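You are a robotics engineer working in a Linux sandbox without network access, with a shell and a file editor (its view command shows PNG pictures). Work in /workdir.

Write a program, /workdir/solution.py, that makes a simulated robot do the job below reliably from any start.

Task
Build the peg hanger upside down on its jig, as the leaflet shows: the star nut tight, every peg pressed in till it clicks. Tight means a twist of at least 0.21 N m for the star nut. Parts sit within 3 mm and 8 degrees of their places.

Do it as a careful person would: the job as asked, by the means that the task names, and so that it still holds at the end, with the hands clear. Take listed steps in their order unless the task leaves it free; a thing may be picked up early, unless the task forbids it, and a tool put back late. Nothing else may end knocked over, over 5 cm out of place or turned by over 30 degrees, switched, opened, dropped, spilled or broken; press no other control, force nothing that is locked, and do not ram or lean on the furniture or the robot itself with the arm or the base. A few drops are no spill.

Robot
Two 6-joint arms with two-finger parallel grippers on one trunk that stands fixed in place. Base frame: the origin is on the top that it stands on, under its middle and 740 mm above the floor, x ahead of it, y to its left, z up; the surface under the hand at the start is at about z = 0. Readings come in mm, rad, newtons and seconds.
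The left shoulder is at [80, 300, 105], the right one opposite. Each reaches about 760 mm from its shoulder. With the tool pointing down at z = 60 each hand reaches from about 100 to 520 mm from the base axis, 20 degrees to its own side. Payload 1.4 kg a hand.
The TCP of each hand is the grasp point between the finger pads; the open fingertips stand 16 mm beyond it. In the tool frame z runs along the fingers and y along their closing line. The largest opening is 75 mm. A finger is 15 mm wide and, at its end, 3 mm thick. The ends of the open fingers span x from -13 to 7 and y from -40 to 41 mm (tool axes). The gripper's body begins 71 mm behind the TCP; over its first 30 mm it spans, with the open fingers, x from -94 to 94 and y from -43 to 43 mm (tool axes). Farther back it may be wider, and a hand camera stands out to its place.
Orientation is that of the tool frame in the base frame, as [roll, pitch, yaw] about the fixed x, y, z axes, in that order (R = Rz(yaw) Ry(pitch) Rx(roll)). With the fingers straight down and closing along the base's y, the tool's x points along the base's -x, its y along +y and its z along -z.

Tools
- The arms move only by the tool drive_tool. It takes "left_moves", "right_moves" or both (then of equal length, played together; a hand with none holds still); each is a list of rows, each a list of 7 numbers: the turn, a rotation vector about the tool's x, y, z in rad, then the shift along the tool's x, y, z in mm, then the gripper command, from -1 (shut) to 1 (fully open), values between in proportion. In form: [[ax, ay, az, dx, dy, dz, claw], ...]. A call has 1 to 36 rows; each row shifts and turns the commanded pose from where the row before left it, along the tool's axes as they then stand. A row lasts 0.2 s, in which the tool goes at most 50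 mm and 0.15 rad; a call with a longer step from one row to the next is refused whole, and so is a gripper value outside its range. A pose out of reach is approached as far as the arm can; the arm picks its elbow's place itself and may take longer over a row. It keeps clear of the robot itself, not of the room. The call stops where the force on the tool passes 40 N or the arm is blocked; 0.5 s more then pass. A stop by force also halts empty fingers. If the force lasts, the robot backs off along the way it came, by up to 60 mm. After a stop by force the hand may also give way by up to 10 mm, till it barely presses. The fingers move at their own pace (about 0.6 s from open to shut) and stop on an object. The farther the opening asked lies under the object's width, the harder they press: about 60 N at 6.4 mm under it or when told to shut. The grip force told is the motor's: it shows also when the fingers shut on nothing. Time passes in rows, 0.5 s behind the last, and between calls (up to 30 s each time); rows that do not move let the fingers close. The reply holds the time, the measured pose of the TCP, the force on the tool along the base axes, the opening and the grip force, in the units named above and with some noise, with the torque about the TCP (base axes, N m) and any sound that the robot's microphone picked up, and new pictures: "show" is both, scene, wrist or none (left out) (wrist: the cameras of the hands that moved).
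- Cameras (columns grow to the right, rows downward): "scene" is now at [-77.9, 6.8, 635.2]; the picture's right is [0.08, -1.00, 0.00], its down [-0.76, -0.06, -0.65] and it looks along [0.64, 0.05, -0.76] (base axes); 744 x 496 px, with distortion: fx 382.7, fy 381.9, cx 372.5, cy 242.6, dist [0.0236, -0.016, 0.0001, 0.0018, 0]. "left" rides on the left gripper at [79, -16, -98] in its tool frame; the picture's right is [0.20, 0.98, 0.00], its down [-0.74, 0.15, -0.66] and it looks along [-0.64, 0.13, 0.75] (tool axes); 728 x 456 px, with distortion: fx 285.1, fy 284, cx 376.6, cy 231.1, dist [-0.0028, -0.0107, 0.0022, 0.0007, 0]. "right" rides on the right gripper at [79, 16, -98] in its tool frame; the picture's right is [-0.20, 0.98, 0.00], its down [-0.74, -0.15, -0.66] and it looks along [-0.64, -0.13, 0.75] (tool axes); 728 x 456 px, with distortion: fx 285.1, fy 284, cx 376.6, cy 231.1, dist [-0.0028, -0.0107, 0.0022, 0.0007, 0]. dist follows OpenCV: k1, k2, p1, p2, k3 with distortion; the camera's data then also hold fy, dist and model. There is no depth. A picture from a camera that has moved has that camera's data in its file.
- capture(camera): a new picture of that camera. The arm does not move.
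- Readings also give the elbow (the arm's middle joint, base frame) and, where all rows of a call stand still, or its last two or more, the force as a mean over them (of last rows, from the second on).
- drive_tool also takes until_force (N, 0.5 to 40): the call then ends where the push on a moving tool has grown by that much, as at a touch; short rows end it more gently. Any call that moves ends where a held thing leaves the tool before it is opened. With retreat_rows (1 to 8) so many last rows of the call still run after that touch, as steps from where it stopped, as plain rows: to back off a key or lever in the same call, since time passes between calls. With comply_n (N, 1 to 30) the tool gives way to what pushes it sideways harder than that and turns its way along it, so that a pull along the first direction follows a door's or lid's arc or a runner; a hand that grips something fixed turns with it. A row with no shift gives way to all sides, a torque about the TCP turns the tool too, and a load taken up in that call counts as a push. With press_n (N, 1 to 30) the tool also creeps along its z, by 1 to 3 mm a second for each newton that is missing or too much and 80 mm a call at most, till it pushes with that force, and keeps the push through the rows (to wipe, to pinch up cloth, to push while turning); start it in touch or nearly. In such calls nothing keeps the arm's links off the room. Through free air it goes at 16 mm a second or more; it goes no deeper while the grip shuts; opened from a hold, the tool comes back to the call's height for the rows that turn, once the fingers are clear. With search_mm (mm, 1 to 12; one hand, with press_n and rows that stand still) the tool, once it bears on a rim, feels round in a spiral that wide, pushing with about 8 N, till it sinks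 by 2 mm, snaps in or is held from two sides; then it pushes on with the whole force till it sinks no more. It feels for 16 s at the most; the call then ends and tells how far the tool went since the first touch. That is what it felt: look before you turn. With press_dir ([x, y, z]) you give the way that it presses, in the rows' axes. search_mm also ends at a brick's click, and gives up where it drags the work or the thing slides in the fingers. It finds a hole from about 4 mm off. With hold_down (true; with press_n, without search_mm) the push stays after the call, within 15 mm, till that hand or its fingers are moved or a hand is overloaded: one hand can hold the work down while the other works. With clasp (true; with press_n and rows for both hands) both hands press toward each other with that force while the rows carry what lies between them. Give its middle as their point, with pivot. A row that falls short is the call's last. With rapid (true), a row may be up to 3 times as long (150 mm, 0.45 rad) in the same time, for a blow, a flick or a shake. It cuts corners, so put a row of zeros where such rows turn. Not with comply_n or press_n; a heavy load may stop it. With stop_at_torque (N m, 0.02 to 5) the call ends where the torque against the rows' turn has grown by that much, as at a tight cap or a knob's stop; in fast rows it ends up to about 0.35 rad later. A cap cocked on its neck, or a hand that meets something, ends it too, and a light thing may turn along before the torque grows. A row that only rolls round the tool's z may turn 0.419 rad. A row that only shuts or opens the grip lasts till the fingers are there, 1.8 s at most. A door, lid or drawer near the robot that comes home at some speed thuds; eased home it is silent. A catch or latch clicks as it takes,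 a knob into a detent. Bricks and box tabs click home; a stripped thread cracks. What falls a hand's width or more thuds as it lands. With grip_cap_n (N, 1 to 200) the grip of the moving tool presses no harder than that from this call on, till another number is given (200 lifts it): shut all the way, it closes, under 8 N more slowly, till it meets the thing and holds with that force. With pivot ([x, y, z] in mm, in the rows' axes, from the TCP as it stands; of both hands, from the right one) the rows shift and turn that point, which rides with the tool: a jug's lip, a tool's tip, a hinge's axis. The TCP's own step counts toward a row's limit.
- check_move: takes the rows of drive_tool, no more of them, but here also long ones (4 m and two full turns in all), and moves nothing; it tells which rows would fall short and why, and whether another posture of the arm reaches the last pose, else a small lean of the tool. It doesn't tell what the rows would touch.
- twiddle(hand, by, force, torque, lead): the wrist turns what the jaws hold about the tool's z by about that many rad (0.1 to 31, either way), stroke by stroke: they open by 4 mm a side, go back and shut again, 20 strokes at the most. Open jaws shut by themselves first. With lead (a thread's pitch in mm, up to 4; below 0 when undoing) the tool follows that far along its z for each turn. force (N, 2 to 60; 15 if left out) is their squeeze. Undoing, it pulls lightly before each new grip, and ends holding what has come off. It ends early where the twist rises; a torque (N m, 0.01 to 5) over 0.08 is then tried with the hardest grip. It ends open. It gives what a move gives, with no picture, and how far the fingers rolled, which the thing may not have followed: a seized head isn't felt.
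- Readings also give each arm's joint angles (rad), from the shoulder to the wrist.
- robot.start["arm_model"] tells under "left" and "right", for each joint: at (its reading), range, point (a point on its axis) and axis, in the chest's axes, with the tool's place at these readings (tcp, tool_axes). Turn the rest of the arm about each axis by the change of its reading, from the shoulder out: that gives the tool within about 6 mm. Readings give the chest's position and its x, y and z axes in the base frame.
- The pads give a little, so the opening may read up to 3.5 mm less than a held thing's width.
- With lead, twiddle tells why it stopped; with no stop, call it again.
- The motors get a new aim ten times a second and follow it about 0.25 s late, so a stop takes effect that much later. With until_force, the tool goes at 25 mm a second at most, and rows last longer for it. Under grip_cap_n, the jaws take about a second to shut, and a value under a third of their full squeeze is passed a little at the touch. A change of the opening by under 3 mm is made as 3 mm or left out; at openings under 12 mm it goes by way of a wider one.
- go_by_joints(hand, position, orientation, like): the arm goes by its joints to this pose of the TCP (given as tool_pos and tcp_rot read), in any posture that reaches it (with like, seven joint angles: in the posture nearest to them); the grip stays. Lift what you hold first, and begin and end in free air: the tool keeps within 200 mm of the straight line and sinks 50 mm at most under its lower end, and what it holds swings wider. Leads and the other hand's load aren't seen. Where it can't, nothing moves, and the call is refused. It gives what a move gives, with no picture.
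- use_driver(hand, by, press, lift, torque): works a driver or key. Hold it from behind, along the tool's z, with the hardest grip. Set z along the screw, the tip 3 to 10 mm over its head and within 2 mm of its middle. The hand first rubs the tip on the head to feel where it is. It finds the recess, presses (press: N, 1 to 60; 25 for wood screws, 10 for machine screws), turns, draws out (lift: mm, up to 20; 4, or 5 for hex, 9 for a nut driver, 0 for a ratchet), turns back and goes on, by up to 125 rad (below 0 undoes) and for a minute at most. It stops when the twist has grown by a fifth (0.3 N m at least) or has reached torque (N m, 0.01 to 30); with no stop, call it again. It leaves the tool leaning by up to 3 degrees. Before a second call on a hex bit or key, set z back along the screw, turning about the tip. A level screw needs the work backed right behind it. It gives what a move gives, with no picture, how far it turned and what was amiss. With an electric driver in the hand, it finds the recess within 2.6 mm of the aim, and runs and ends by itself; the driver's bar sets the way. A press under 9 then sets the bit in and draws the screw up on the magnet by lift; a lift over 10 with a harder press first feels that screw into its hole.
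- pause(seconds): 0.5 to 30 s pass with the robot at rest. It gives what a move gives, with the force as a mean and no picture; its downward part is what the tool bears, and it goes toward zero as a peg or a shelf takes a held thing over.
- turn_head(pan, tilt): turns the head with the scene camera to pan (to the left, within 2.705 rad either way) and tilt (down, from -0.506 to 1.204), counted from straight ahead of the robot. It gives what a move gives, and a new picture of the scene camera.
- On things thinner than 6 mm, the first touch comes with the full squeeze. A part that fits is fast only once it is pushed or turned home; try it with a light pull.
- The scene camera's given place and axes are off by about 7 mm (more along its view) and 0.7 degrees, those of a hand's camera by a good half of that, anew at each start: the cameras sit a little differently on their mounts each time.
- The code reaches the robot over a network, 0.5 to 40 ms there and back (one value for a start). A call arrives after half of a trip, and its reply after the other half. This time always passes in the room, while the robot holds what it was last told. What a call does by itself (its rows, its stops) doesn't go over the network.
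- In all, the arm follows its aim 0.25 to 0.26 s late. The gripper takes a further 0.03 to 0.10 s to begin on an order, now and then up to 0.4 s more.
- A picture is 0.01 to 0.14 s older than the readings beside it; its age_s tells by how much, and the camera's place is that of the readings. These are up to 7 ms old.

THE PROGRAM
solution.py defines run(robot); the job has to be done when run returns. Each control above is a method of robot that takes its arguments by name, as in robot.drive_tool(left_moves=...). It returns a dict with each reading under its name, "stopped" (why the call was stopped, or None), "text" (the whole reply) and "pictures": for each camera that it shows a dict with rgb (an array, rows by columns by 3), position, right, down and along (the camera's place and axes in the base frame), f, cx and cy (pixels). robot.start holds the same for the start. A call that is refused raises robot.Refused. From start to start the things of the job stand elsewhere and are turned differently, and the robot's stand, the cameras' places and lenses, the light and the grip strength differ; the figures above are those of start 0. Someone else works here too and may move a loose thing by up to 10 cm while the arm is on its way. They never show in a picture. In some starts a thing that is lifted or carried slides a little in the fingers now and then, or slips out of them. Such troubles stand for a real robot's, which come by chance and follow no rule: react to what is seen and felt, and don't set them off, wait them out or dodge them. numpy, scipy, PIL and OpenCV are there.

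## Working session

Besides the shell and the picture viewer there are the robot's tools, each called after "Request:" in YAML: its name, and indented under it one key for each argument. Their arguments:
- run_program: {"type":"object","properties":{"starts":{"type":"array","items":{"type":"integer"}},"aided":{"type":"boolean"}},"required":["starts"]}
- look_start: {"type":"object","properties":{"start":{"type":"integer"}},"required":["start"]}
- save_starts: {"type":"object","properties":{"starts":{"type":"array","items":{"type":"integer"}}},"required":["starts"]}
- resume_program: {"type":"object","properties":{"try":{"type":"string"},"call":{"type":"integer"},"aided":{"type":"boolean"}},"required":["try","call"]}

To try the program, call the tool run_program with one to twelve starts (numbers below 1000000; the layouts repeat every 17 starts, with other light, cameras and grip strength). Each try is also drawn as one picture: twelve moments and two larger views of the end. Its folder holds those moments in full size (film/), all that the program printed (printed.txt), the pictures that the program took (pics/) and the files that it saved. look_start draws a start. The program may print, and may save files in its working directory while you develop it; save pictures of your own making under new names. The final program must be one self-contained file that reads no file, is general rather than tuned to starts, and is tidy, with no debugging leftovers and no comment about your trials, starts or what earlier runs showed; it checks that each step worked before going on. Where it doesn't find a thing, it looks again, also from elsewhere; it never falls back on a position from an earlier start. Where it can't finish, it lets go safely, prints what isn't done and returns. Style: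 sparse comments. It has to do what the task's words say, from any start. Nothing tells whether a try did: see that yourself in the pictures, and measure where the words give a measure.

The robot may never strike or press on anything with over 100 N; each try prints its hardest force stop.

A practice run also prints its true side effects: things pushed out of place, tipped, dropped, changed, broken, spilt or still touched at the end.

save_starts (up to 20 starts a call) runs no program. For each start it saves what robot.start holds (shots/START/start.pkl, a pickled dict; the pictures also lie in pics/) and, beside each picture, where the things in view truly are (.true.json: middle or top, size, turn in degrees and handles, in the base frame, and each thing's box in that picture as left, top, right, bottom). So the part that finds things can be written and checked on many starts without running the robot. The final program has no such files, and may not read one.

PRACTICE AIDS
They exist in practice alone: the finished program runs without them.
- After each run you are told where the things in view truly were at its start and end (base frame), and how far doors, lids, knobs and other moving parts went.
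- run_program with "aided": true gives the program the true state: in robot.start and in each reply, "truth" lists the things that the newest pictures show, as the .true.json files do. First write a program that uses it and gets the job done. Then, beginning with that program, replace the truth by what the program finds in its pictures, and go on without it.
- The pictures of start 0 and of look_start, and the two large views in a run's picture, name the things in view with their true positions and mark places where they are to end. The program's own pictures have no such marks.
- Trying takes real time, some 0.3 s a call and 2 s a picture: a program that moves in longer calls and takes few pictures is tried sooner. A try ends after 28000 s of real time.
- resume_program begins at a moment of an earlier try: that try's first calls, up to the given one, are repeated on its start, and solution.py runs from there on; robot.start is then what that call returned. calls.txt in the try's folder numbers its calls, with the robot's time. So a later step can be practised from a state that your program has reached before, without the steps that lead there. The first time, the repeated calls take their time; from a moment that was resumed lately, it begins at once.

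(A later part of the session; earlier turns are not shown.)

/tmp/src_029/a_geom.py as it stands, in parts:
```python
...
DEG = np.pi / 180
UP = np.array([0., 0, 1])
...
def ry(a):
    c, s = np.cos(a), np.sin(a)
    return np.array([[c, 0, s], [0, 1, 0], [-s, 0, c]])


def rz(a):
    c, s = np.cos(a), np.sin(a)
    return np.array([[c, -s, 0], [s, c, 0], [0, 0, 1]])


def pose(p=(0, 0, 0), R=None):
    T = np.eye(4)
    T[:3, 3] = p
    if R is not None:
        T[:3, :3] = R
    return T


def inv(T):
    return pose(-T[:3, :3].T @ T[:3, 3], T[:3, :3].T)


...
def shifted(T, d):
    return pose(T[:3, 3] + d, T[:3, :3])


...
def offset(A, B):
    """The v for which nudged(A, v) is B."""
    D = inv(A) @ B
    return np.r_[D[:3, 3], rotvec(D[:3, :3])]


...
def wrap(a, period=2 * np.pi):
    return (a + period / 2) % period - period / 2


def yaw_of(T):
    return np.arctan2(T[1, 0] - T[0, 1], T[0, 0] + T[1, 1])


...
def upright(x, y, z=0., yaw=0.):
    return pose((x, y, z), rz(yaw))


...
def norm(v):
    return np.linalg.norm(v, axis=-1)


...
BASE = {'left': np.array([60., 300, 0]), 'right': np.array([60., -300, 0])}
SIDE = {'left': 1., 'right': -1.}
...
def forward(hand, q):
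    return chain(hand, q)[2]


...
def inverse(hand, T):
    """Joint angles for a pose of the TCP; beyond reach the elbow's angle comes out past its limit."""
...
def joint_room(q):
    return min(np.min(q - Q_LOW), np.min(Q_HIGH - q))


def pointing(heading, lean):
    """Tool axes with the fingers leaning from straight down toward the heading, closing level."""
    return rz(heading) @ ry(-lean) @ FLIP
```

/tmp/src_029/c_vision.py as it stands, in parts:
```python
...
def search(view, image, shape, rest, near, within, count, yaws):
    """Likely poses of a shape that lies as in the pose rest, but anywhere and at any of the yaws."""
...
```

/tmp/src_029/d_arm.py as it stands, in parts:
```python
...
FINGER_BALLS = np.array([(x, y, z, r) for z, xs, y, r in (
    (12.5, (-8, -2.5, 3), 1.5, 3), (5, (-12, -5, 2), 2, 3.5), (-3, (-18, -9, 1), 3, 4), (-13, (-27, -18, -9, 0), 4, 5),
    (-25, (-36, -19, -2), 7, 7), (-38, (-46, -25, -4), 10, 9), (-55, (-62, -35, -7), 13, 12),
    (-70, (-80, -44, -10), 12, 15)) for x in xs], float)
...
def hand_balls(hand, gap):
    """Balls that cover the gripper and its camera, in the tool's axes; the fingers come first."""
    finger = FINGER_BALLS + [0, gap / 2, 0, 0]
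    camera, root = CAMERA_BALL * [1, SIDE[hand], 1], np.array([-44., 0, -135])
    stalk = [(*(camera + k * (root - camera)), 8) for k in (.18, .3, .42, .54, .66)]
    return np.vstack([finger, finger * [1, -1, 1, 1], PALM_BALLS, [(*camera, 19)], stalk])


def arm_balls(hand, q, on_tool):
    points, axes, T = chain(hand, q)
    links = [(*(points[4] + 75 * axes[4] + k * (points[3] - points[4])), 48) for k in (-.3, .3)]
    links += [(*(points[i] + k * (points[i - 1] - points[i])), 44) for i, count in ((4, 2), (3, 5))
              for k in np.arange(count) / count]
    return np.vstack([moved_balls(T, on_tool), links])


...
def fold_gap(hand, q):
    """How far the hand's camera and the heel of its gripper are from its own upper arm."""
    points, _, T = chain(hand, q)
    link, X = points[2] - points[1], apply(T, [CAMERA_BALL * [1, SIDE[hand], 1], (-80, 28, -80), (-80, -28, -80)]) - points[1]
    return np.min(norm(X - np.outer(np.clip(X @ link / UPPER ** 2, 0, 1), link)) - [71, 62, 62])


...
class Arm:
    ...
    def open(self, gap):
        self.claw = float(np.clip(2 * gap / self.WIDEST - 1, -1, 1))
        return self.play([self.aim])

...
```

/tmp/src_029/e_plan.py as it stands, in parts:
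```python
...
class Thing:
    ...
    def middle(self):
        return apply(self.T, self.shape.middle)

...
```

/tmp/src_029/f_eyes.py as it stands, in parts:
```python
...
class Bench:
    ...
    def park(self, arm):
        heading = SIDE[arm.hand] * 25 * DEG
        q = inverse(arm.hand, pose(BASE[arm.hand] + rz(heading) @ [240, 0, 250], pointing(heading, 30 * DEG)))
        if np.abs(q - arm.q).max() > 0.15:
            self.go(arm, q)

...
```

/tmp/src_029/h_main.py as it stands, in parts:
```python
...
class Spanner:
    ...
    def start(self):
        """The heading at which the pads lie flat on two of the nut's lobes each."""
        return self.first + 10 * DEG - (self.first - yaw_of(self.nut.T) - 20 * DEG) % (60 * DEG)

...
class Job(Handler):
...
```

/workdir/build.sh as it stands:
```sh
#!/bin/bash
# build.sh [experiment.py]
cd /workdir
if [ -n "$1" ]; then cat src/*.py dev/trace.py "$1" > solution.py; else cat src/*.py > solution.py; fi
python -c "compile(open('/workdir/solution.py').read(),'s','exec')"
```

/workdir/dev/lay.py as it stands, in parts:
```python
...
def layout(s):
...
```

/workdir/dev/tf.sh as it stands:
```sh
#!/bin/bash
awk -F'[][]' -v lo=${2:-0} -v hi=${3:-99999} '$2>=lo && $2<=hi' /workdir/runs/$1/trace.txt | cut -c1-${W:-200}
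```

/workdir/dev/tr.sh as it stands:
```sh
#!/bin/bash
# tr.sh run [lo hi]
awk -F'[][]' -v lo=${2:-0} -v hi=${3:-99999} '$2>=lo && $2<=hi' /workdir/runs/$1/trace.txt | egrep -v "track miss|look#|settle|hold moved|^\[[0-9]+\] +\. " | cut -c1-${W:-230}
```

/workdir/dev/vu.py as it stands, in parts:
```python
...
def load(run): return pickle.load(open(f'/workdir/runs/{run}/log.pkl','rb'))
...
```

```bash
cd /workdir && cat dev/lay.py; cat > /tmp/l.py <<'E'
exec(open('/workdir/dev/lay.py').read())
for n in range(17):
    H,things=layout(n); J=[t for t in things if t.kind=='jig'][0].T
    F=upright(*J[:2,3],0,wrap(yaw_of(J)-np.pi/4,np.pi/2)) if n<14 else None
    out=[f'{n:2d} hub',J[:2,3].round(),round(yaw_of(J)/DEG)]
    for k in ('stand','nut','disc','bar','leaflet'):
        for t in things:
            if t.kind==k: out+=[k[0]+f'({t.middle[0]-J[0,3]:.0f},{t.middle[1]-J[1,3]:.0f})'+(f'{yaw_of(t.T)/DEG:.0f}' if k in('stand','bar','leaflet') else '')]
    print(*out)
E
python /tmp/l.py; W=200 dev/tr.sh 030_start96 800 960 | egrep "PICK|PUT|MAKE|TROUB"; W=200 dev/tr.sh 030_start85 600 760 | egrep "PICK|PUT|MAKE|TROUB"; W=200 dev/tr.sh 030_start90 60 200 | egrep "PICK|PUT|MAKE|TROUB"
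```

```text
exec(open('/workdir/dev/vu.py').read())
HUBS={s:(320,y,45) for s,y in enumerate((50,50,150,-250,50,-50,50,-50,50,150,50,50,-50,50,50))}; HUBS.update({15:(332,92,0),16:(402,163,0)})
LEAF={0:(234,77,-2),1:(236,-109,-1),2:(227,-86,4),3:(227,102,-2),4:(240,-82,-1),5:(232,45,-8),6:(243,34,4),7:(245,52,0),8:(213,-133,9),9:(228,26,-9),10:(247,-11,0),11:(250,-79,1),12:(253,122,0),13:(240,55,2),14:(256,111,-2),15:(227,-13,-50),16:(242,-98,-42)}
def layout(s):
    x,y,a=HUBS[s]; H=upright(x,y,0,a*DEG); lx,ly,la=LEAF[s]
    things=[Thing('hub',H,'fixed'),Thing('jig',H,'fixed'),Thing('leaflet',upright(x,y,0,la*DEG)@upright(lx,ly),'fixed')]
    for t in truth(s):
        n=t['name']; T=upright(*t['centre'][:2],0,t['yaw']*DEG)
        if n=='hanger arm': things.append(Thing('bar',T@upright(-62,0)))
        elif n=='lock disc': things.append(Thing('disc',T))
        elif n=='star nut': things.append(Thing('nut',T))
        elif n=='peg stand': things.append(Thing('stand',T,'fixed'))
        elif n.endswith('peg'): things.append(Thing(n.split()[-2],shifted(T,UP*15)))
    if not any(t.kind=='stand' for t in things):
        P=[t for t in things if t.kind in PEG_HEIGHT]; things.append(Thing('stand',upright(*np.mean([t.T[:2,3] for t in P],0),0,yaw_of(P[0].T)),'fixed'))
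    return H,things
def seats_of(H,kind):
    half=upright(0,0,0,np.pi)
    if kind=='bar': return [[H@Q@upright(PIN_AT,0,PLATE_Z)] for Q in QUARTERS]
    if kind in SOCKET_AT: return [[H@Q@upright(PIN_AT+SOCKET_AT[kind],0,PLATE_Z+SOCKET_TOP)@x for x in (np.eye(4),half)] for Q in QUARTERS]
    z=PLATE_Z+BAR_TOP+{'disc':0,'nut':DISC_TOP,'green':DISC_TOP+NUT_TOP}[kind]
    return [[H@upright(0,0,z,a*DEG) for a in range(0,360,90 if kind=='green' else 30)]]
class R: pass
def setup(s):
    r=R(); r.start=shot(s); link=Link(r); cal=Calibration(); cal.x[[3,27]]=-2.3*DEG
    return [Arm(link,cal,h) for h in HANDS],*layout(s)
def plot(s,size=420):
    arms,H,things=setup(s); im=np.full((size,size,3),255,np.uint8); sc=size/1300
    P=lambda X:np.c_[size/2-X[:,1]*sc,size-(X[:,0]+150)*sc].astype(np.int32)
    for t in things:
        for T,(a,b,c,r) in t.shape.blocks:
            cv2.polylines(im,[P(apply(t.T@T,at_level(rounded(-a,a,-b,b,min(r,a,b)),c)))],True,dict(yellow=(0,180,220),red=(0,0,255),green=(0,160,0),disc=(160,160,0)).get(t.kind,(0,0,0)))
        if t.kind=='bar': cv2.circle(im,tuple(map(int,P(t.T[None,:3,3])[0])),3,(255,0,0),-1)
    for b in BASE.values():
        for r in (58,600): cv2.circle(im,tuple(map(int,P(b[None])[0])),int(r*sc),(180,180,180))
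    cv2.putText(im,str(s),(5,20),0,.7,(0,0,0),2); return im
 0 hub [320.  50.] 45 s(-101,-291)-92 n(85,-188) d(139,265) b(-58,185)8 b(12,268)25 b(3,347)-178 b(-66,415)-10 l(301,67)-2
 1 hub [320.  50.] 45 s(-40,-282)-102 n(93,-306) d(247,203) b(-40,207)-30 b(25,287)10 b(13,340)175 b(72,413)-14 l(298,-114)-1
 2 hub [320. 150.] 45 s(-108,-284)-111 n(172,-282) d(155,286) b(102,202)6 b(-59,274)-1 b(-97,318)-178 b(-13,427)27 l(296,-65)4
 3 hub [ 320. -250.] 45 s(-16,-280)-80 n(171,-203) d(140,188) b(-1,141)2 b(14,274)-1 b(14,329)178 b(-12,430)0 l(295,92)-2
 4 hub [320.  50.] 45 s(-101,-306)-72 n(98,-305) d(146,190) b(-44,181)-4 b(-49,250)26 b(-9,341)-170 b(-17,434)23 l(303,-87)-1
 5 hub [320. -50.] 45 s(-21,-270)-72 n(139,-206) d(134,246) b(-112,200)3 b(-104,263)-3 b(-1,327)174 b(18,433)0 l(299,3)-8
 6 hub [320.  50.] 45 s(-32,-246)-55 n(212,-196) d(146,264) b(-39,193)-3 b(-80,243)-9 b(-47,330)170 b(-91,416)-17 l(304,55)4
 7 hub [320. -50.] 45 s(-4,-257)-111 n(178,-285) d(149,253) b(-104,186)-3 b(-72,237)-9 b(44,350)-177 b(36,417)13 l(309,52)0
 8 hub [320.  50.] 45 s(-87,-337)-103 n(145,-164) d(222,234) b(-9,179)-11 b(77,247)0 b(-99,304)153 b(-8,427)-21 l(295,-88)9
 9 hub [320. 150.] 45 s(-97,-281)-123 n(125,-190) d(181,260) b(2,186)-12 b(32,280)-15 b(-67,334)177 b(-18,404)-8 l(293,-20)-9
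10 hub [320.  50.] 45 s(-75,-321)-112 n(122,-228) d(164,295) b(-30,209)4 b(-31,266)-10 b(-10,343)174 b(54,409)15 l(311,-11)0
11 hub [320.  50.] 45 s(-90,-331)-127 n(122,-326) d(156,191) b(6,173)-9 b(-14,239)-11 b(-105,322)-156 b(107,389)-14 l(315,-74)1
12 hub [320. -50.] 45 s(3,-234)-92 n(196,-242) d(172,179) b(-113,178)-27 b(13,266)1 b(76,323)-175 b(107,396)30 l(317,122)0
13 hub [320.  50.] 45 s(-8,-349)-114 n(165,-237) d(155,229) b(-83,174)25 b(5,247)-4 b(-29,310)-164 b(97,408)-16 l(302,66)2
14 hub [320.  50.] 45 s(-104,-205)-98 n(172,-141) d(163,187) b(-22,189)-30 b(-41,277)7 b(-14,351)-178 b(56,417)15 l(324,100)-2
15 hub [332.  92.] 0 s(-156,-163)-102 n(-75,-306) d(342,33) b(191,99)-44 b(45,179)-39 b(304,189)136 b(231,149)-39 l(177,-231)-50
16 hub [402. 163.] 0 s(-169,-136)-115 n(-23,-268) d(337,38) b(79,138)-68 b(140,239)-70 b(216,270)140 b(285,297)-32 l(162,-278)-42
[825] PICK right red[272, -317, 15]-135 lean 15 w 16 at [ 2.5 -0.0 32.8] heading 180 real 1135
[871] PICK right red[222, -207, 15]51 lean 20 w 11.75 at [ 0.0  3.0 24.8] heading -90 real 1198
[922] MAKE_WAY red[158, -291, 15]51 
[922] PICK left red[158, -291, 15]51 lean 50 w 16 at [ 5.2 -0.0 30.4] heading 180 real 1275
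[942] PUT DOWN [ 190.2 -250.3   15.0] 96 0
[647] PICK right red[174, -292, 15]88 lean 5 w 16 at [-1.5  0.0 25.4] heading 0 real 888
[653] TROUBLE the right arm was stopped on its way
[655] PICK left red[176, -290, 15]88 lean 35 w 16 at [ 4.3 -0.0 31.6] heading 180 real 897
[663] TROUBLE out of the left arm's reach
[665] PICK right red[173, -291, 15]87 lean 15 w 16 at [ 2.5 -0.0 32.8] heading 180 real 910
[673] TROUBLE the right arm was stopped on its way
[675] PICK right red[175, -293, 15]87 lean 25 w 16 at [-3.4  0.0 32.3] heading 0 real 922
[682] TROUBLE the right arm was stopped on its way
[684] PICK left red[175, -290, 15]87 lean 35 w 16 at [ 4.3 -0.0 31.6] heading 180 real 933
[696] TROUBLE out of the left arm's reach
[731] PICK right red[280, -242, 15]89 lean 20 w 11.75 at [ 0.0  3.0 24.8] heading -90 real 1008
[68] PICK left bar[333, 263, 0]173 lean 10 w 16 at [38.0 -0.0 18.5] heading 180 real 70
[97] PICK left bar[167, 214, 0]-3 lean 40 w 16 at [75.4  0.0 18.3] heading 0 real 95
[103] TROUBLE the left arm was stopped on its way
[105] PICK left bar[166, 214, 0]-3 lean 40 w 16 at [75.4  0.0 18.3] heading 0 real 101
[112] TROUBLE the left arm was stopped on its way
[114] PICK right bar[157, 145, 0]3 lean 15 w 16 at [33.5  0.0 18.8] heading 0 real 107
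[149] MAKE_WAY bar[165, 215, 0]-3 
[149] PICK left bar[165, 215, 0]-3 lean -15 w 16 at [100.6   0.0  20.3] heading 0 real 140
[162] PUT DOWN [111.8 168.7   0.0] -90 0
[176] PICK right bar[113, 169, 0]-90 lean 10 w 16 at [38.0 -0.0 18.5] heading 180 real 169
```

```bash
cd /workdir && cat dev/selfc.py; grep -l check_move dev/*.py; grep -h -o "row [0-9]*: [^;)]*" runs/0*/trace.txt | sed 's/row [0-9]*: //' | sort | uniq -c; W=260 dev/tf.sh 030_start85 647 700 | egrep -v "settle" | cut -c1-220 | head -60
```

```text
def experiment(robot):
    job = Job(robot); rng = np.random.default_rng(1); out = []
    for arm in job.arms:
        job.park(arm)
    while len(out) < 700:
        arm = job.arms[len(out) % 2]
        a = rng.uniform(-60, 60) * DEG; r = rng.uniform(70, 230); z = rng.choice([25, 45, 70, 130, 160, 200, 250])
        T = pose(BASE[arm.hand] + rz(a) @ [r, 0, z], pointing(a + rng.uniform(-125, 125) * DEG, rng.uniform(-30, 50) * DEG))
        q = inverse(arm.hand, T)
        if joint_room(q) < .06 or fold_gap(arm.hand, q) < -10: continue
        path = [arm.reading + (q - arm.reading) * k for k in np.linspace(0, 1, 7)]
        P = [forward(arm.hand, x) for x in path]
        rows = [[*np.roll(offset(A, B), 3).tolist(), 0.] for A, B in zip(P, P[1:])]
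        try: text = robot.check_move(**{arm.hand + '_moves': rows})['text']
        except robot.Refused as e: text = 'REFUSED ' + str(e)
        out.append((arm.hand, q, text))
    pickle.dump(out, open('selfc.pkl', 'wb'))
dev/selfc.py
     23 the arm would meet the robot's body
[647]     drive_tool None ['stops so far: 1, the hardest at 40 N']
[647] PICK right red[174, -292, 15]88 lean 5 w 16 at [-1.5  0.0 25.4] heading 0 real 888
[648]     drive_tool None ['stops so far: 1, the hardest at 40 N']
[649]     drive_tool None ['stops so far: 1, the hardest at 40 N']
[650] look#92 r cam [-0.1  0.3 -0.0 -0.2 -0.1 -0.1] ji:0.31/65 st:0.86/113 re:0.81/72 re:0.74/70 re:0.70/64 re:0.77/48 gr:0.77/96 ba:0.00/45
[651]     drive_tool None ['stops so far: 1, the hardest at 40 N']
[652] look#93 r cam [ 0.2 -0.3  0.2  0.0  0.1  0.1] ji:0.20/34 st:0.85/118 re:0.71/90 re:0.77/84 re:0.70/44 re:0.72/74 gr:0.75/110 ba:0.08/38
[653]     drive_tool None ["right hand out of reach, approached as far as the arm can: row 7 (row 7: the arm would meet the robot's body; short by 6.0 mm and 0.0 rad)", 'stops so far: 1, the hardest at 40 N']
[653] TROUBLE the right arm was stopped on its way
[654]     drive_tool None ['stops so far: 1, the hardest at 40 N']
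[655]     drive_tool None ['stops so far: 1, the hardest at 40 N']
[655] PICK left red[176, -290, 15]88 lean 35 w 16 at [ 4.3 -0.0 31.6] heading 180 real 897
[656]     go_by_joints None ['stops so far: 1, the hardest at 40 N']
[657]     drive_tool None ['stops so far: 1, the hardest at 40 N']
[658]     drive_tool None ['stops so far: 1, the hardest at 40 N']
[659]     drive_tool None ['stops so far: 1, the hardest at 40 N']
[660] look#94 l cam [ 0.8 -2.1 -0.2  0.4  0.1  0.1] st:0.80/47 re:0.80/104 re:0.79/73 re:0.89/37 gr:0.83/126
[661]     drive_tool None ['stops so far: 1, the hardest at 40 N']
[662] look#95 l cam [ 0.7 -0.4  0.2  0.0  0.1  0.2] st:0.71/38 re:0.81/118 re:0.72/102 re:0.82/106 gr:0.82/146
[663]     drive_tool None ['stops so far: 1, the hardest at 40 N']
[663] TROUBLE out of the left arm's reach
[664]     drive_tool None ['stops so far: 1, the hardest at 40 N']
[665]     drive_tool None ['stops so far: 1, the hardest at 40 N']
[665] PICK right red[173, -291, 15]87 lean 15 w 16 at [ 2.5 -0.0 32.8] heading 180 real 910
[666]     drive_tool None ['stops so far: 1, the hardest at 40 N']
[667]     drive_tool None ['stops so far: 1, the hardest at 40 N']
[668]     drive_tool None ['stops so far: 1, the hardest at 40 N']
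[669] look#96 r cam [ 0.5  0.8 -1.0  0.3  0.2  0.3] st:0.79/83 re:0.69/78 re:0.73/70 gr:0.71/94
[670]     drive_tool None ['stops so far: 1, the hardest at 40 N']
[671] look#97 r cam [ 0.3  0.5 -0.5  0.2  0.1  0.3] st:0.73/86 re:0.67/100 re:0.92/22 re:0.81/68 gr:0.71/115
[672]     drive_tool None ['stops so far: 1, the hardest at 40 N']
[673]     drive_tool None ["right hand out of reach, approached as far as the arm can: row 1 (row 1: the arm would meet the robot's body; short by 3.0 mm and 0.0 rad)", 'stops so far: 1, the hardest at 40 N']
[673] TROUBLE the right arm was stopped on its way
[674]     drive_tool None ['stops so far: 1, the hardest at 40 N']
[675]     drive_tool None ['stops so far: 1, the hardest at 40 N']
[675] PICK right red[175, -293, 15]87 lean 25 w 16 at [-3.4  0.0 32.3] heading 0 real 922
[676]     drive_tool None ['stops so far: 1, the hardest at 40 N']
[677]     go_by_joints None ['stops so far: 1, the hardest at 40 N']
[678]     drive_tool None ['stops so far: 1, the hardest at 40 N']
[679] look#98 r cam [-0.8  0.4  0.7 -0.4 -0.2 -0.4] ji:0.45/87 st:0.82/121 ye:0.00/70 re:0.76/89 re:0.77/82 re:0.75/86 re:0.78/51 gr:0.73/109 ba:0.63/75
[680]     drive_tool None ['stops so far: 1, the hardest at 40 N']
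[681] look#99 r cam [ 0.1 -0.7  0.6 -0.1  0.1  0.1] ji:0.45/69 st:0.84/131 ye:0.00/57 re:0.74/98 re:0.80/89 re:0.70/74 re:0.76/36 gr:0.71/126 ba:0.63/53
[682]     drive_tool None ["right hand out of reach, approached as far as the arm can: row 6 (row 6: the arm would meet the robot's body; short by 7.0 mm and 0.0 rad)", 'stops so far: 1, the hardest at 40 N']
[682] TROUBLE the right arm was stopped on its way
[683]     drive_tool None ['stops so far: 1, the hardest at 40 N']
[684]     drive_tool None ['stops so far: 1, the hardest at 40 N']
[684] PICK left red[175, -290, 15]87 lean 35 w 16 at [ 4.3 -0.0 31.6] heading 180 real 933
[685]     go_by_joints None ['stops so far: 1, the hardest at 40 N']
[686]     drive_tool None ['stops so far: 1, the hardest at 40 N']
[687]     drive_tool None ['stops so far: 1, the hardest at 40 N']
[688]     drive_tool None ['stops so far: 1, the hardest at 40 N']
[689] look#100 l cam [ 0.2 -0.3 -0.3  0.1  0.0  0.1] st:0.79/46 re:0.82/98 re:0.74/64 re:0.84/44 gr:0.84/127
[690]     drive_tool None ['stops so far: 1, the hardest at 40 N']
[691] look#101 l cam [ 0.3 -0.1  0.1 -0.0  0.0  0.1] st:0.79/33 re:0.82/118 re:0.75/90 re:0.81/106 gr:0.82/148
[692]     drive_tool None ['stops so far: 1, the hardest at 40 N']
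[693]     drive_tool None ['stops so far: 1, the hardest at 40 N']
[693]       track miss [ 1.6 -0.4 -0.0 -0.0 -0.0  0.0] lead [ 0.3  0.0 -1.5] F [  2.9 -14.8   1.5]
[694]     drive_tool None ['stops so far: 1, the hardest at 40 N']
[694]       track miss [-0.5  1.8 -6.0  0.8  0.2 -0.1] lead [-0.6  0.3 -1.5] F [ 1.4 -5.0  1.2]
[695]     drive_tool None ['stops so far: 1, the hardest at 40 N']
```

```bash
cd /workdir && ls runs/*/selfc.pkl && cat > /tmp/sc.py <<'E'
exec(open('/workdir/dev/vu.py').read())
D=pickle.load(open(glob.glob('/workdir/runs/*/selfc.pkl')[0],'rb'))
seen=set()
for h,q,t in D:
    k=re.sub(r'[-\d.]+','#',t)[:90]
    if k not in seen and len(seen)<4: seen.add(k); print(t[:500]); print()
rows=[]
for h,q,t in D:
    bad='row 6' in t
    b=arm_balls(h,q,hand_balls(h,37.5)); d=norm(b[:,:3]-BASE[h]-50*UP)-b[:,3]
    rows.append((bad,d.min(),d.argmin(),fold_gap(h,q),forward(h,q)[2,3]))
R=np.array(rows)
print(len(R),R[:,0].sum())
ok=R[R[:,3]>23]
for lo in range(30,130,5):
    s=ok[(ok[:,1]>=lo)&(ok[:,1]<lo+5)]; print(lo,len(s),int(s[:,0].sum()),sorted(s[s[:,0]>0][:,2].astype(int).tolist()),'|',sorted(s[s[:,0]==0][:,2].astype(int).tolist()))
print(len(FINGER_BALLS))
E
python /tmp/sc.py
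```

```text
runs/026_start0/selfc.pkl
every row is in reach

left hand would fall short: row 6 (row 6: the arm would meet the robot's body; short by 26.0 mm and 0.175 rad; no clear posture reaches the last pose from here; it does with the tool turned by [0.0, 0.524, -0.087] rad about the base axes)

right hand would fall short: row 6 (row 6: the arm would meet the robot's body; short by 32.0 mm and 0.105 rad; no clear posture reaches the last pose from here)

right hand would fall short: row 4, 5, 6 (row 4: the arm would meet the robot's body; short by 8.0 mm and 0.017 rad; no clear posture reaches the last pose from here; it does with the tool turned by [-0.122, 0.14, -0.192] rad about the base axes)

700 96.0
30 0 0 [] | []
35 0 0 [] | []
40 1 0 [] | [24]
45 1 0 [] | [1]
50 4 1 [2] | [2, 27, 43]
55 5 1 [5] | [2, 15, 18, 49]
60 6 1 [43] | [2, 2, 21, 43, 43]
65 5 4 [2, 2, 40, 46] | [18]
70 6 6 [18, 21, 28, 42, 43, 49] | []
75 7 6 [18, 18, 21, 27, 43, 43] | [59]
80 4 2 [43, 59] | [18, 18]
85 12 8 [2, 8, 15, 18, 18, 31, 43, 46] | [2, 27, 45, 59]
90 13 8 [21, 21, 43, 43, 45, 46, 46, 59] | [40, 46, 59, 59, 59]
95 9 3 [15, 43, 43] | [21, 46, 46, 59, 59, 59]
100 13 1 [27] | [2, 14, 16, 17, 18, 21, 21, 27, 33, 38, 46, 59]
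105 16 0 [] | [13, 14, 16, 18, 19, 20, 21, 21, 27, 40, 43, 46, 46, 46, 46, 46]
110 10 1 [40] | [2, 2, 8, 16, 20, 21, 21, 46, 59]
115 18 0 [] | [2, 15, 21, 24, 27, 27, 43, 43, 44, 45, 46, 46, 47, 59, 59, 59, 59, 59]
120 23 0 [] | [2, 15, 15, 15, 18, 21, 27, 40, 40, 40, 41, 43, 45, 46, 46, 49, 49, 59, 59, 59, 59, 59, 59]
125 12 0 [] | [2, 2, 18, 19, 19, 21, 27, 44, 46, 59, 59, 59]
25
```

```bash
cd /workdir && cat > dev/selfc.py <<'E'
def experiment(robot):
    job = Job(robot); rng = np.random.default_rng(int(re.findall(r'start(\d+)', os.getcwd())[-1])); out = []
    for arm in job.arms:
        job.park(arm)
    job.arms[0].open(30); job.arms[1].open(30 if rng.uniform() < 2 and 'start0' in os.getcwd() else 75)
    while len(out) < 900 and time.time() - T0 < 1100:
        arm = job.arms[len(out) % 2]
        a = rng.uniform(-110, 110) * DEG; z = rng.choice([rng.uniform(15, 75), rng.uniform(15, 75), rng.uniform(75, 300)])
        R = pointing(a + rng.uniform(-125, 125) * DEG + np.pi * (rng.uniform() < .3), rng.uniform(-30, 55) * DEG)
        Q = [inverse(arm.hand, pose(BASE[arm.hand] + rz(a) @ [r, 0, z], R)) for r in np.arange(300, 40, -4.)]
        ok = [joint_room(q) > .02 for q in Q]
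        tight = [k for k, q in enumerate(Q) if ok[k] and (fold_gap(arm.hand, q) < 45 or np.min(norm((b := arm_balls(arm.hand, q, hand_balls(arm.hand, 40)))[:, :3] - BASE[arm.hand] - 50 * UP) - b[:, 3]) < 125)]
        if not tight: continue
        k = e = tight[0]
        while e < len(Q) and ok[e] and e - k < 31: e += 1
        if e - k < 4: continue
        Q = Q[k:e]
        path = [arm.reading + (Q[0] - arm.reading) * k for k in np.linspace(0, 1, 6)] + Q[1:]
        P = [forward(arm.hand, x) for x in path]
        rows = [[*np.roll(offset(A, B), 3).tolist(), arm.claw] for A, B in zip(P, P[1:])]
        try: text = robot.check_move(**{arm.hand + '_moves': rows})['text']
        except robot.Refused as e: text = 'REFUSED ' + str(e)
        out.append((arm.hand, arm.gap, path[1:], text))
    pickle.dump(out, open('selfc.pkl', 'wb'))
E
./build.sh dev/selfc.py
```

```text
(no output)
```

Request:
run_program:
  starts: [0,1]

```text
start 0: the program ran to its end; ended at 49 s after 904 calls; force stops 0; side effects: none; picture: runs/031_start0/film.png
truly, at the start (base frame, mm): hanger arm middle [262.0, 235.0, 9.0], turned 8.0 degrees; hanger arm middle [332.0, 318.0, 9.0], turned 25.0 degrees; hanger arm middle [323.0, 397.0, 9.0], turned -178.0 degrees; hanger arm middle [254.0, 465.0, 9.0], turned -10.0 degrees; lock disc middle [459.0, 315.0, 9.0], turned -89.0 degrees; large yellow peg middle [167.0, -239.0, 43.0], turned -92.0 degrees; small red peg middle [169.0, -187.0, 34.0], turned -92.0 degrees; large yellow peg middle [221.0, -189.0, 43.0], turned -92.0 degrees; small red peg middle [165.0, -290.0, 34.0], turned -92.0 degrees; large yellow peg middle [273.0, -191.0, 43.0], turned -92.0 degrees; small red peg middle [219.0, -241.0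, 34.0], turned -92.0 degrees; large yellow peg middle [269.0, -295.0, 43.0], turned -92.0 degrees; small red peg middle [271.0, -243.0, 34.0], turned -92.0 degrees; star nut middle [405.0, -138.0, 17.0], turned -66.0 degrees; green peg middle [217.0, -293.0, 39.0], turned -92.0 degrees; peg stand middle [219.0, -241.0, 8.0], turned -92.0 degrees
truly, at the end (base frame, mm): hanger arm middle [262.0, 235.0, 9.0], turned 8.0 degrees; hanger arm middle [332.0, 318.0, 9.0], turned 25.0 degrees; hanger arm middle [323.0, 397.0, 9.0], turned -178.0 degrees; hanger arm middle [254.0, 465.0, 9.0], turned -10.0 degrees; lock disc middle [459.0, 315.0, 9.0], turned -89.0 degrees; large yellow peg middle [167.0, -239.0, 43.0], turned -92.0 degrees; small red peg middle [169.0, -187.0, 34.0], turned -92.0 degrees; large yellow peg middle [221.0, -189.0, 43.0], turned -92.0 degrees; small red peg middle [165.0, -290.0, 34.0], turned -92.0 degrees; large yellow peg middle [273.0, -191.0, 43.0], turned -92.0 degrees; small red peg middle [219.0, -241.0, 34.0], turned -92.0 degrees; large yellow peg middle [269.0, -295.0, 43.0], turned -92.0 degrees; small red peg middle [271.0, -243.0, 34.0], turned -92.0 degrees; star nut middle [405.0, -138.0, 17.0], turned -66.0 degrees; green peg middle [217.0, -293.0, 39.0], turned -92.0 degrees; peg stand middle [219.0, -241.0, 8.0], turned -92.0 degrees

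start 1: the program ran to its end; ended at 25 s after 904 calls; force stops 0; side effects: none; picture: runs/031_start1/film.png
truly, at the start (base frame, mm): hanger arm middle [280.0, 257.0, 9.0], turned -30.0 degrees; hanger arm middle [345.0, 337.0, 9.0], turned 10.0 degrees; hanger arm middle [333.0, 390.0, 9.0], turned 175.0 degrees; hanger arm middle [392.0, 463.0, 9.0], turned -14.0 degrees; lock disc middle [567.0, 253.0, 9.0], turned -100.0 degrees; large yellow peg middle [229.0, -221.0, 43.0], turned -102.0 degrees; small red peg middle [240.0, -170.0, 34.0], turned -102.0 degrees; large yellow peg middle [290.0, -181.0, 43.0], turned -102.0 degrees; small red peg middle [218.0, -272.0, 34.0], turned -102.0 degrees; large yellow peg middle [341.0, -192.0, 43.0], turned -102.0 degrees; small red peg middle [280.0, -232.0, 34.0], turned -102.0 degrees; large yellow peg middle [320.0, -293.0, 43.0], turned -102.0 degrees; small red peg middle [331.0, -243.0, 34.0], turned -102.0 degrees; star nut middle [413.0, -256.0, 17.0], turned -87.0 degrees; green peg middle [269.0, -283.0, 39.0], turned -102.0 degrees; peg stand middle [280.0, -232.0, 8.0], turned -102.0 degrees
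truly, at the end (base frame, mm): hanger arm middle [280.0, 257.0, 9.0], turned -30.0 degrees; hanger arm middle [345.0, 337.0, 9.0], turned 10.0 degrees; hanger arm middle [333.0, 390.0, 9.0], turned 175.0 degrees; hanger arm middle [392.0, 463.0, 9.0], turned -14.0 degrees; lock disc middle [567.0, 253.0, 9.0], turned -100.0 degrees; large yellow peg middle [229.0, -221.0, 43.0], turned -102.0 degrees; small red peg middle [240.0, -170.0, 34.0], turned -102.0 degrees; large yellow peg middle [290.0, -181.0, 43.0], turned -102.0 degrees; small red peg middle [218.0, -272.0, 34.0], turned -102.0 degrees; large yellow peg middle [341.0, -192.0, 43.0], turned -102.0 degrees; small red peg middle [280.0, -232.0, 34.0], turned -102.0 degrees; large yellow peg middle [320.0, -293.0, 43.0], turned -102.0 degrees; small red peg middle [331.0, -243.0, 34.0], turned -102.0 degrees; star nut middle [413.0, -256.0, 17.0], turned -87.0 degrees; green peg middle [269.0, -283.0, 39.0], turned -102.0 degrees; peg stand middle [280.0, -232.0, 8.0], turned -102.0 degrees
```

```bash
cd /workdir && ./build.sh && cat > /tmp/sc.py <<'E'
exec(open('/workdir/dev/vu.py').read())
import collections
D=sum([pickle.load(open(f'/workdir/runs/031_start{s}/selfc.pkl','rb')) for s in (0,1)],[])
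C=collections.Counter(); B=[]; OK=[]
for h,gap,path,t in D:
    m=re.search(r'row ([\d, ]+)[^(]*\(row (\d+): ([^;]*)',t)
    C[m[3] if m else t[:30]]+=1
    if not m: OK+=[(h,gap,q) for q in path[4:]]; continue
    k=int(m[2])-1
    if k<5: C['early']+=1; continue
    OK+=[(h,gap,q) for q in path[4:k]]
    if 'meet' in m[3]: B.append((h,gap,path[k-1],path[k],t))
pickle.dump((B,OK),open('/tmp/sc.pkl','wb'))
if __name__=='__main__':
    print(C,len(B),len(OK))
    for gap in (30,75):
        R=[]
        for h,g,q0,q1,t in B:
            if abs(g-gap)<5:
                b=arm_balls(h,q1,hand_balls(h,g)); d=norm(b[:,:3]-BASE[h]-50*UP)-b[:,3]; R.append((d.min(),fold_gap(h,q1),forward(h,q1)[2,3]))
        R=np.array(R); print(gap,len(R)); print(np.histogram2d(R[:,0],R[:,1],[np.r_[0,40:131:10,999],np.r_[-99,-20:41:10,999]])[0].astype(int))
    print(B[0][4]); print(B[5][4])
E
python /tmp/sc.py
```

```text
Counter({"the arm would meet the robot's body": 1660, 'every row is in reach': 140, 'early': 129}) 1531 22157
30 1164
[[  0   0   2   1   0   0   0   0]
 [  1   0   3   2   2   0   0   0]
 [  3   7   9   1   1   1   0   0]
 [  1  16  33  16  14  16   8   3]
 [  7  29  28  35  48  43  47  44]
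 [  6  37  18  26  36  36  50  55]
 [  7  39   5   8  10  39  30  69]
 [  5  36   8   7   7  21  38 127]
 [  4   9   1   0   1   1   0   6]
 [  0   1   0   0   0   0   0   0]
 [  0   0   0   0   0   0   0   0]]
75 367
[[ 0  0  0  1  0  0  0  0]
 [ 0  0  1  2  0  0  0  0]
 [ 0  3  3  1  2  2  2  0]
 [ 1  1 13  5  5 11 10  7]
 [ 1  6  5  0  4 12 22 38]
 [ 1 14  8  3  4 16 10 39]
 [ 2 11  1  0  2  3  4 35]
 [ 1  9  3  0  3  1  3 24]
 [ 1  5  1  1  0  1  1  0]
 [ 1  0  0  0  0  0  0  0]
 [ 0  0  0  0  0  0  1  0]]
left hand would fall short: row 26, 27, 28, 29, 30, 31, 32, 33, 34, 35 (row 26: the arm would meet the robot's body; short by 5.0 mm and 0.0 rad; no clear posture reaches the last pose from here; it does with the tool turned by [0.244, 0.105, 0.052] rad about the base axes)
right hand would fall short: row 12, 13, 14, 15, 16, 17, 18, 19, 20, 21, 22, 23, 24, 25, 26, 27, 28, 29, 30, 31 (row 12: the arm would meet the robot's body; short by 7.0 mm and 0.0 rad; no clear posture reaches the last pose from here)
```

```bash
cd /workdir && cat > /tmp/sf.py <<'E'
exec(open('/workdir/dev/vu.py').read())
from scipy.optimize import minimize
B,OK=pickle.load(open('/tmp/sc.pkl','rb'))
rng=np.random.default_rng(int(sys.argv[1]))
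OK=[OK[i] for i in rng.choice(len(OK),3500,replace=False)]
S=[(h,g,(a+b)/2) for h,g,a,b,_ in B]+OK; nb=len(B)
T=np.array([shifted(forward(h,q),-BASE[h]) for h,g,q in S]); G=np.array([g/2 for h,g,q in S]); Q=np.array([q for h,g,q in S]); SD=np.array([SIDE[h] for h,g,q in S])
F={'base':np.array([np.eye(4)]*len(S)),'l1':np.array([pose(R=rz(q[0])) for q in Q]),'l2':np.array([pose(rz(q[0])@[20,0,105],rz(q[0])@ry(q[1])) for q in Q])}
REL={k:np.linalg.inv(f)@T for k,f in F.items()}
# hand spheres: (x,y,z,r), kind: f = finger pair, p = mirrored pair, c = camera
hk=['f','f','f','p','p','p','c']; H0=np.array([[-3,2,5,10],[-20,5,-25,20],[-45,12,-60,25],[-70,20,-90,25],[-20,20,-90,25],[-44,0,-140,35],[87,-17,-108,20]],float)
bk=['base','base','base','l1','l1','l2','l2','l2','l2']; B0=np.array([[0,60,10,50],[0,-60,10,50],[0,0,30,60],[0,0,70,50],[20,0,105,50],[0,0,60,45],[0,0,120,45],[0,0,180,45],[0,0,240,45]],float)
def margins(x):
    H=x[:H0.size].reshape(-1,4); Bd=x[H0.size:].reshape(-1,4); P=[]; meta=[]
    for i,k in enumerate(hk):
        for s in ((1,-1) if k!='c' else (0,)):
            sg=SD if k=='c' else np.full(len(S),s*1.)
            P.append(np.c_[np.full(len(S),H[i,0]),sg*(H[i,1]+(G if k=='f' else 0)),np.full(len(S),H[i,2])]); meta.append((i,sg))
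    P=np.stack(P,1); W={k:np.einsum('nij,nkj->nki',R[:,:3,:3],P)+R[:,None,:3,3] for k,R in REL.items()}
    Dv=np.stack([W[k]-Bd[j,:3] for j,k in enumerate(bk)],2); L=norm(Dv)
    return L-H[[m[0] for m in meta],3][None,:,None]-Bd[None,None,:,3],Dv/L[...,None],meta
def loss(x,tau):
    M,U,meta=margins(x); m0=M.min((1,2),keepdims=True); w=np.exp(-(M-m0)/tau); w/=w.sum((1,2),keepdims=True); m=(w*M).sum((1,2))
    e=np.r_[m[:nb],np.minimum(m[nb:],0)]; f=np.sqrt(e*e+9).sum(); de=e/np.sqrt(e*e+9)
    c=de[:,None,None]*w*(1-(M-m[:,None,None])/tau); gH=np.zeros_like(H0); gB=np.zeros_like(B0)
    gB[:,3]=-c.sum((0,1)); cu=c[...,None]*U; gB[:,:3]=-cu.sum((0,1))
    gt=sum(np.einsum('nji,nkj->nki',REL[k][:,:3,:3],cu[:,:,j]) for j,k in enumerate(bk))
    for k,(i,sg) in enumerate(meta): gH[i]+=[gt[:,k,0].sum(),(gt[:,k,1]*sg).sum(),gt[:,k,2].sum(),-c[:,k].sum()]
    return f+.002*np.sum((x-x0)**2),np.r_[gH.ravel(),gB.ravel()]+.004*(x-x0)
x0=np.r_[H0.ravel(),B0.ravel()]; x=x0+rng.normal(0,3,len(x0))
for tau in (6,2,.7):
    x=minimize(loss,x,args=(tau,),jac=True,method='L-BFGS-B',options=dict(maxiter=150)).x
M=margins(x)[0]; m=M.min((1,2))
print('boundary pct',np.percentile(m[:nb],[0,1,5,25,50,75,95,99,100]).round(1),'ok neg',np.percentile(m[nb:],[0,.5,2]).round(1))
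w=M[:nb].reshape(nb,-1).argmin(1); hi=np.array([t[0] for t in margins(x)[2]])[w//len(bk)]; bi=w%len(bk)
for i,k in enumerate(hk): print(k,x[4*i:4*i+4].round(),(hi==i).sum())
for j,k in enumerate(bk): print(k,x[H0.size+4*j:][:4].round(),(bi==j).sum())
E
export OMP_NUM_THREADS=1; python /tmp/sf.py 0 > /tmp/a0 & python /tmp/sf.py 1 > /tmp/a1; wait; paste /tmp/a0 /tmp/a1
```

```text
boundary pct [-16.9  -7.1  -5.   -1.6   0.1   1.9   4.8   7.2  43.7] ok neg [-16.4  -4.3  -0.6]	boundary pct [-17.3  -7.4  -4.9  -1.7   0.    1.8   4.8   7.1  43.4] ok neg [-14.1  -4.1  -0.2]
f [-3. -4. -2. 14.] 429	f [-3. -3. -2. 15.] 428
f [ -0.  17. -54.  10.] 356	f [ -0.  17. -53.  11.] 359
f [-41. -16. -61.  42.] 193	f [-41. -15. -61.  43.] 193
p [-83.  31. -72.  15.] 42	p [-83.  32. -71.  15.] 42
p [ -3.  35. -70.   9.] 133	p [ -3.  34. -71.  11.] 128
p [ -45.    0. -144.   27.] 0	p [ -45.    0. -143.   26.] 0
c [  84.  -18. -112.   15.] 378	c [  85.  -19. -112.   16.] 381
base [-0. 68. 42. 43.] 325	base [-0. 68. 42. 42.] 325
base [ -1. -70.  42.  42.] 343	base [ -1. -70.  42.  41.] 345
base [-2.  3. 26. 45.] 5	base [-2.  4. 26. 44.] 5
l1 [-5. -3. 70. 51.] 2	l1 [-9. -5. 94. 62.] 18
l1 [ 13.  -0. 101.  52.] 683	l1 [ 15.   0. 100.  50.] 662
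l2 [ 5.  1. 36. 42.] 130	l2 [ 4.  0. 34. 42.] 115
l2 [-16.  -2.  74.  53.] 43	l2 [-11.   1.  63.  48.] 61
l2 [ -2.  -1. 180.  43.] 0	l2 [  2.   1. 182.  46.] 0
l2 [ -1.   0. 239.  45.] 0	l2 [ -1.  -0. 242.  45.] 0
```

```bash
cd /workdir && W=210 dev/tf.sh 030_start96 196 310 | egrep -v "track miss|settle" | cut -c1-210 | head -70; echo; W=210 dev/tf.sh 030_start90 822 880 | egrep -v "track miss|settle" | cut -c1-200; cat dev/pegt.py
```

```text
[198] look#29 l cam [-0.7  0.5  0.1 -0.1 -0.0 -0.1] ji:0.68/50 ba:0.87/133 di:0.82/189
[200] look#30 l cam [-0.8  0.8 -0.2 -0.0 -0.0 -0.1] ji:0.58/34 ba:0.80/88 di:0.84/226
[205]    . shut 24.1 49.5
[207] look#31 l cam [ 0.3  0.0  0.3 -0.0  0.0  0.0] ji:0.57/35 ba:0.78/84 di*:0.85/214
[207]       hold moved (tool axes) [-0.1  0.7 -1.5] [ 0.0  0.1 -0.1] part at [245.1  25.1  40.9] [  0.4   0.7 -34.2]
[209] look#32 l cam [ 1.2 -0.7 -0.1  0.3  0.3  0.0] hu:0.66/152 ji:0.76/87 ba:0.85/184 ba:0.77/52 ba:0.89/187 ba:0.90/82 di*:0.82/213
[209]       hold moved (tool axes) [ 0.1 -0.0 -0.2] [ 0.1  0.2 -0.1] part at [  0.9  -2.2 170.2] [  1.2   0.5 -99.6]
[214] look#33 l cam [ 0.2 -0.1 -0.2  0.1  0.1  0.1] hu:0.69/134 ji:0.76/102 st:0.56/71 re:0.77/50 ba:0.84/142 ba:0.80/85 ba:0.87/221 ba:0.91/112 di*:0.82/213
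[214]       hold moved (tool axes) [ 0.0  0.0 -0.0] [-0.1  0.0  0.1] part at [ -0.4   0.1 142.1] [   0.2   -0.2 -100.1]
[218]    . dab off [0.47, -0.55, -0.0] F [ 0.3 -1.1  5.5]
[227]    . dab off [0.47, 0.23, -6.67] F [ 2.4 -0.9  0.7]
[237]    feel_in left 16.4
[237] TROUBLE the lock disc does not go down on its seat
[240] look#34 l cam [ 0.4 -0.4 -0.1  0.0  0.1  0.2] hu:0.69/169 ji:0.73/94 ba:0.90/88 ba:0.75/125 ba:0.75/77 ba:0.90/126 di*:0.83/212
[240]       hold moved (tool axes) [-0.1  0.0  0.1] [-0.1 -0.1  0.0] part at [ -1.8   1.9 171.5] [  0.5   0.6 -20.6]
[245] look#35 l cam [ 0.0 -0.5  0.4 -0.0  0.1  0.1] hu:0.75/131 ji:0.82/102 ba:0.89/118 ba:0.78/127 ba:0.78/104 ba:0.88/187 di*:0.84/214
[245]       hold moved (tool axes) [ 0.0  0.0 -0.1] [-0.1 -0.0  0.0] part at [  0.3   0.0 142.4] [ -0.0  -0.2 -19.8]
[252]    . dab off [-0.02, -0.72, -4.99] F [ 0.5  0.8 -2.2]
[262]    feel_in left 16.6
[262] TROUBLE the lock disc does not go down on its seat
[265] look#36 l cam [ 0.3 -0.0 -0.1 -0.0  0.0  0.0] hu:0.70/174 ji:0.72/92 ba:0.90/84 ba:0.75/145 ba:0.77/75 ba:0.90/116 di*:0.83/214
[265]       hold moved (tool axes) [-0.0 -0.0  0.1] [ 0.1 -0.0 -0.0] part at [  0.3   2.7 172.7] [  0.2   0.0 -20.2]
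[270] look#37 l cam [-0.3 -0.6 -0.2 -0.0 -0.1  0.1] hu:0.75/132 ji:0.81/103 ba:0.88/118 ba:0.78/123 ba:0.81/106 ba:0.89/190 di*:0.84/214
[270]       hold moved (tool axes) [ 0.0  0.0 -0.1] [-0.1  0.0  0.0] part at [ -0.5  -0.4 142.7] [  0.1  -0.1 -20.0]
[278]    . dab off [0.65, -0.4, -4.83] F [ 0.5 -1.5  0.8]
[285]    feel_in left 0.0
[288] look#38 l cam [ 0.2 -0.1  0.1 -0.1  0.0  0.0] hu:0.66/118 ji:0.83/111 ba:0.90/38 ba:0.82/148 ba:0.83/140 di:0.78/208 ba:0.89/92
[288]    seated disc [ 0.1 -1.2 -0.0 -0.3 -0.1 -0.1]
[288] PICK right nut[444, -283, 0]81 lean 20 w 33 at [ 0.0  3.0 18.9] heading -90 real 261
[292] look#39 r cam [-0.2  1.4 -0.6 -0.2  0.1  0.2] nu:0.71/155
[294] look#40 r cam [ 0.1  0.7 -0.3 -0.0  0.1  0.2] nu:0.70/178
[299]    . shut 32.4 49.6
[301] look#41 r cam [0.0 0.0 0.0 0.0 0.0 0.0] nu*:0.78/53
[301]       hold moved (tool axes) [ 0.3 -0.2  0.6] [ 0.6  0.4 -0.4] part at [-147.0 -318.6   39.2] [ 0.6  1.2 37.6]
[303] look#42 r cam [-0.3 -0.1  0.4  0.0  0.0 -0.2] hu:0.65/107 ji:0.77/124 ba:0.92/24 ba:0.86/198 di:0.79/202 ba:0.87/184 nu*:0.81/52
[303]       hold moved (tool axes) [-0.0 -0.1  0.0] [-0.0  0.2 -0.1] part at [ -2.8  -0.2 170.0] [ -0.1   0.6 100.1]
[308] look#43 r cam [-0.5 -0.3  0.3  0.1 -0.0  0.0] hu:0.66/100 ji:0.82/121 ba:0.92/37 ba:0.85/206 ba:0.90/14 di:0.77/194 ba:0.87/198 nu*:0.79/52
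[308]       hold moved (tool axes) [ 0.1 -0.1  0.0] [ 0.1  0.1 -0.0] part at [  0.0  -0.0 143.0] [  0.0   0.2 100.1]

[828]    . dab off [1.28, 0.74, 0.1] F [3.8 8.8 5.3]
[831] look#124 r cam [ 0.1 -0.0  0.0  0.0  0.0  0.0] hu:0.70/84 ji:0.73/105 ye:0.74/108 ye:0.79/44 ye:0.74/175 re:0.79/72 ba:0.66/77 ba:0.77/35 ba:0.86/50 ba:0.76/199 di:0.78/104 nu:0.76/140 re*:0.70/
[831]       hold moved (tool axes) [-0.0 -0.0 -0.0] [ 0.0  0.0 -0.0] part at [ -4.1 149.6 125.1] [-0.1 -0.7 91.5]
[838]    . dab off [0.06, -0.21, -0.8] F [2.1 4.2 7.9]
[849]    PRESS False height 14.0
[849] TROUBLE the red peg does not click in
[852] look#125 r cam [-0.5 -0.1  0.0  0.0 -0.1 -0.1] hu:0.63/84 ji:0.77/122 ye:0.78/102 ye:0.85/16 ye:0.84/68 ye:0.82/144 re:0.73/69 ba:0.70/85 ba:0.75/46 ba:0.78/60 ba:0.80/196 di:0.76/97 nu:0.76/135
[852]       hold moved (tool axes) [-0.5 -0.1  0.4] [ 0.0 -0.3 -0.0] part at [ -1.4 148.3 159.1] [-0.4 -3.0 91.3]
[857] look#126 r cam [-0.0 -0.3  0.3  0.0  0.0 -0.1] hu:0.67/84 ji:0.75/105 ye:0.75/107 ye:0.78/38 ye:0.75/175 re:0.75/72 ba:0.65/75 ba:0.79/32 ba:0.86/50 ba:0.77/204 di:0.77/104 nu:0.77/142 re*:0.75/
[857]       hold moved (tool axes) [-0.0 -0.0  0.5] [ 0.0  0.4 -0.0] part at [ -1.6 150.0 123.4] [ 0.3  0.4 91.3]
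[862]    . dab off [0.2, 0.42, -1.03] F [2.2 3.0 4.3]
[863] look#127 r cam [ 0.3 -0.3 -0.3  0.0  0.1 -0.1] hu:0.70/90 ji:0.73/102 ye:0.77/108 ye:0.78/40 ye:0.72/179 re:0.74/72 ba:0.67/75 ba:0.77/36 ba:0.85/50 ba:0.75/195 di:0.78/101 nu:0.75/142 re*:0.71/
[863]       hold moved (tool axes) [-0.1 -0.1  0.4] [ 0.3 -0.1 -0.1] part at [ -2.6 146.6 120.4] [-0.4 -0.7 91.4]
[863]    . rim off [1.24, -2.96, 0.0]
[867] look#128 r cam [-0.7  0.2  0.5 -0.1 -0.2  0.0] hu:0.71/86 ji:0.74/107 ye:0.77/108 ye:0.79/36 ye:0.74/178 re:0.75/72 ba:0.66/80 ba:0.76/34 ba:0.85/51 ba:0.78/210 di:0.77/104 nu:0.76/142 re*:0.70/
[867]       hold moved (tool axes) [-0.0  0.0 -0.0] [ 0.0  0.0 -0.0] part at [ -1.8 148.3 125.1] [-0.1 -0.4 91.4]
[872]    . dab off [0.1, -0.19, -2.05] F [1.5 3.0 5.5]
[879]     drive_tool None ['heard: snap']
exec(open('/workdir/dev/vu.py').read())
# pegt.py run lo hi colour: truth of the peg nearest to the hand, whenever it changes
run,lo,hi,col=sys.argv[1],int(sys.argv[2]),int(sys.argv[3]),sys.argv[4]
C=pickle.load(open(f'/workdir/runs/{run}/calls.pkl','rb')); last=None; hand='right'
for i in range(lo,min(hi,len(C))):
    t,kw,r=C[i]
    for h in HANDS:
        if h+'_moves' in kw: hand=h
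    P=[x for x in r.get('truth',[]) if col in x['name']]
    if not P or hand+'_tool_pos' not in r: continue
    T=read_pose(r,hand); p=min(P,key=lambda x:norm(np.array(x['centre'])-T[:3,3]))
    s=(p['centre'],p['yaw'],p['tilt'])
    if s!=last: print(i+1,t[:5],*s,'| gap',r[hand+'_finger_gap'],'tool yaw',round(np.degrees(np.arctan2(T[1,1],T[0,1])),1),'F',r[hand+'_force'],'snap'*('snap' in r['text']))
    last=s
```

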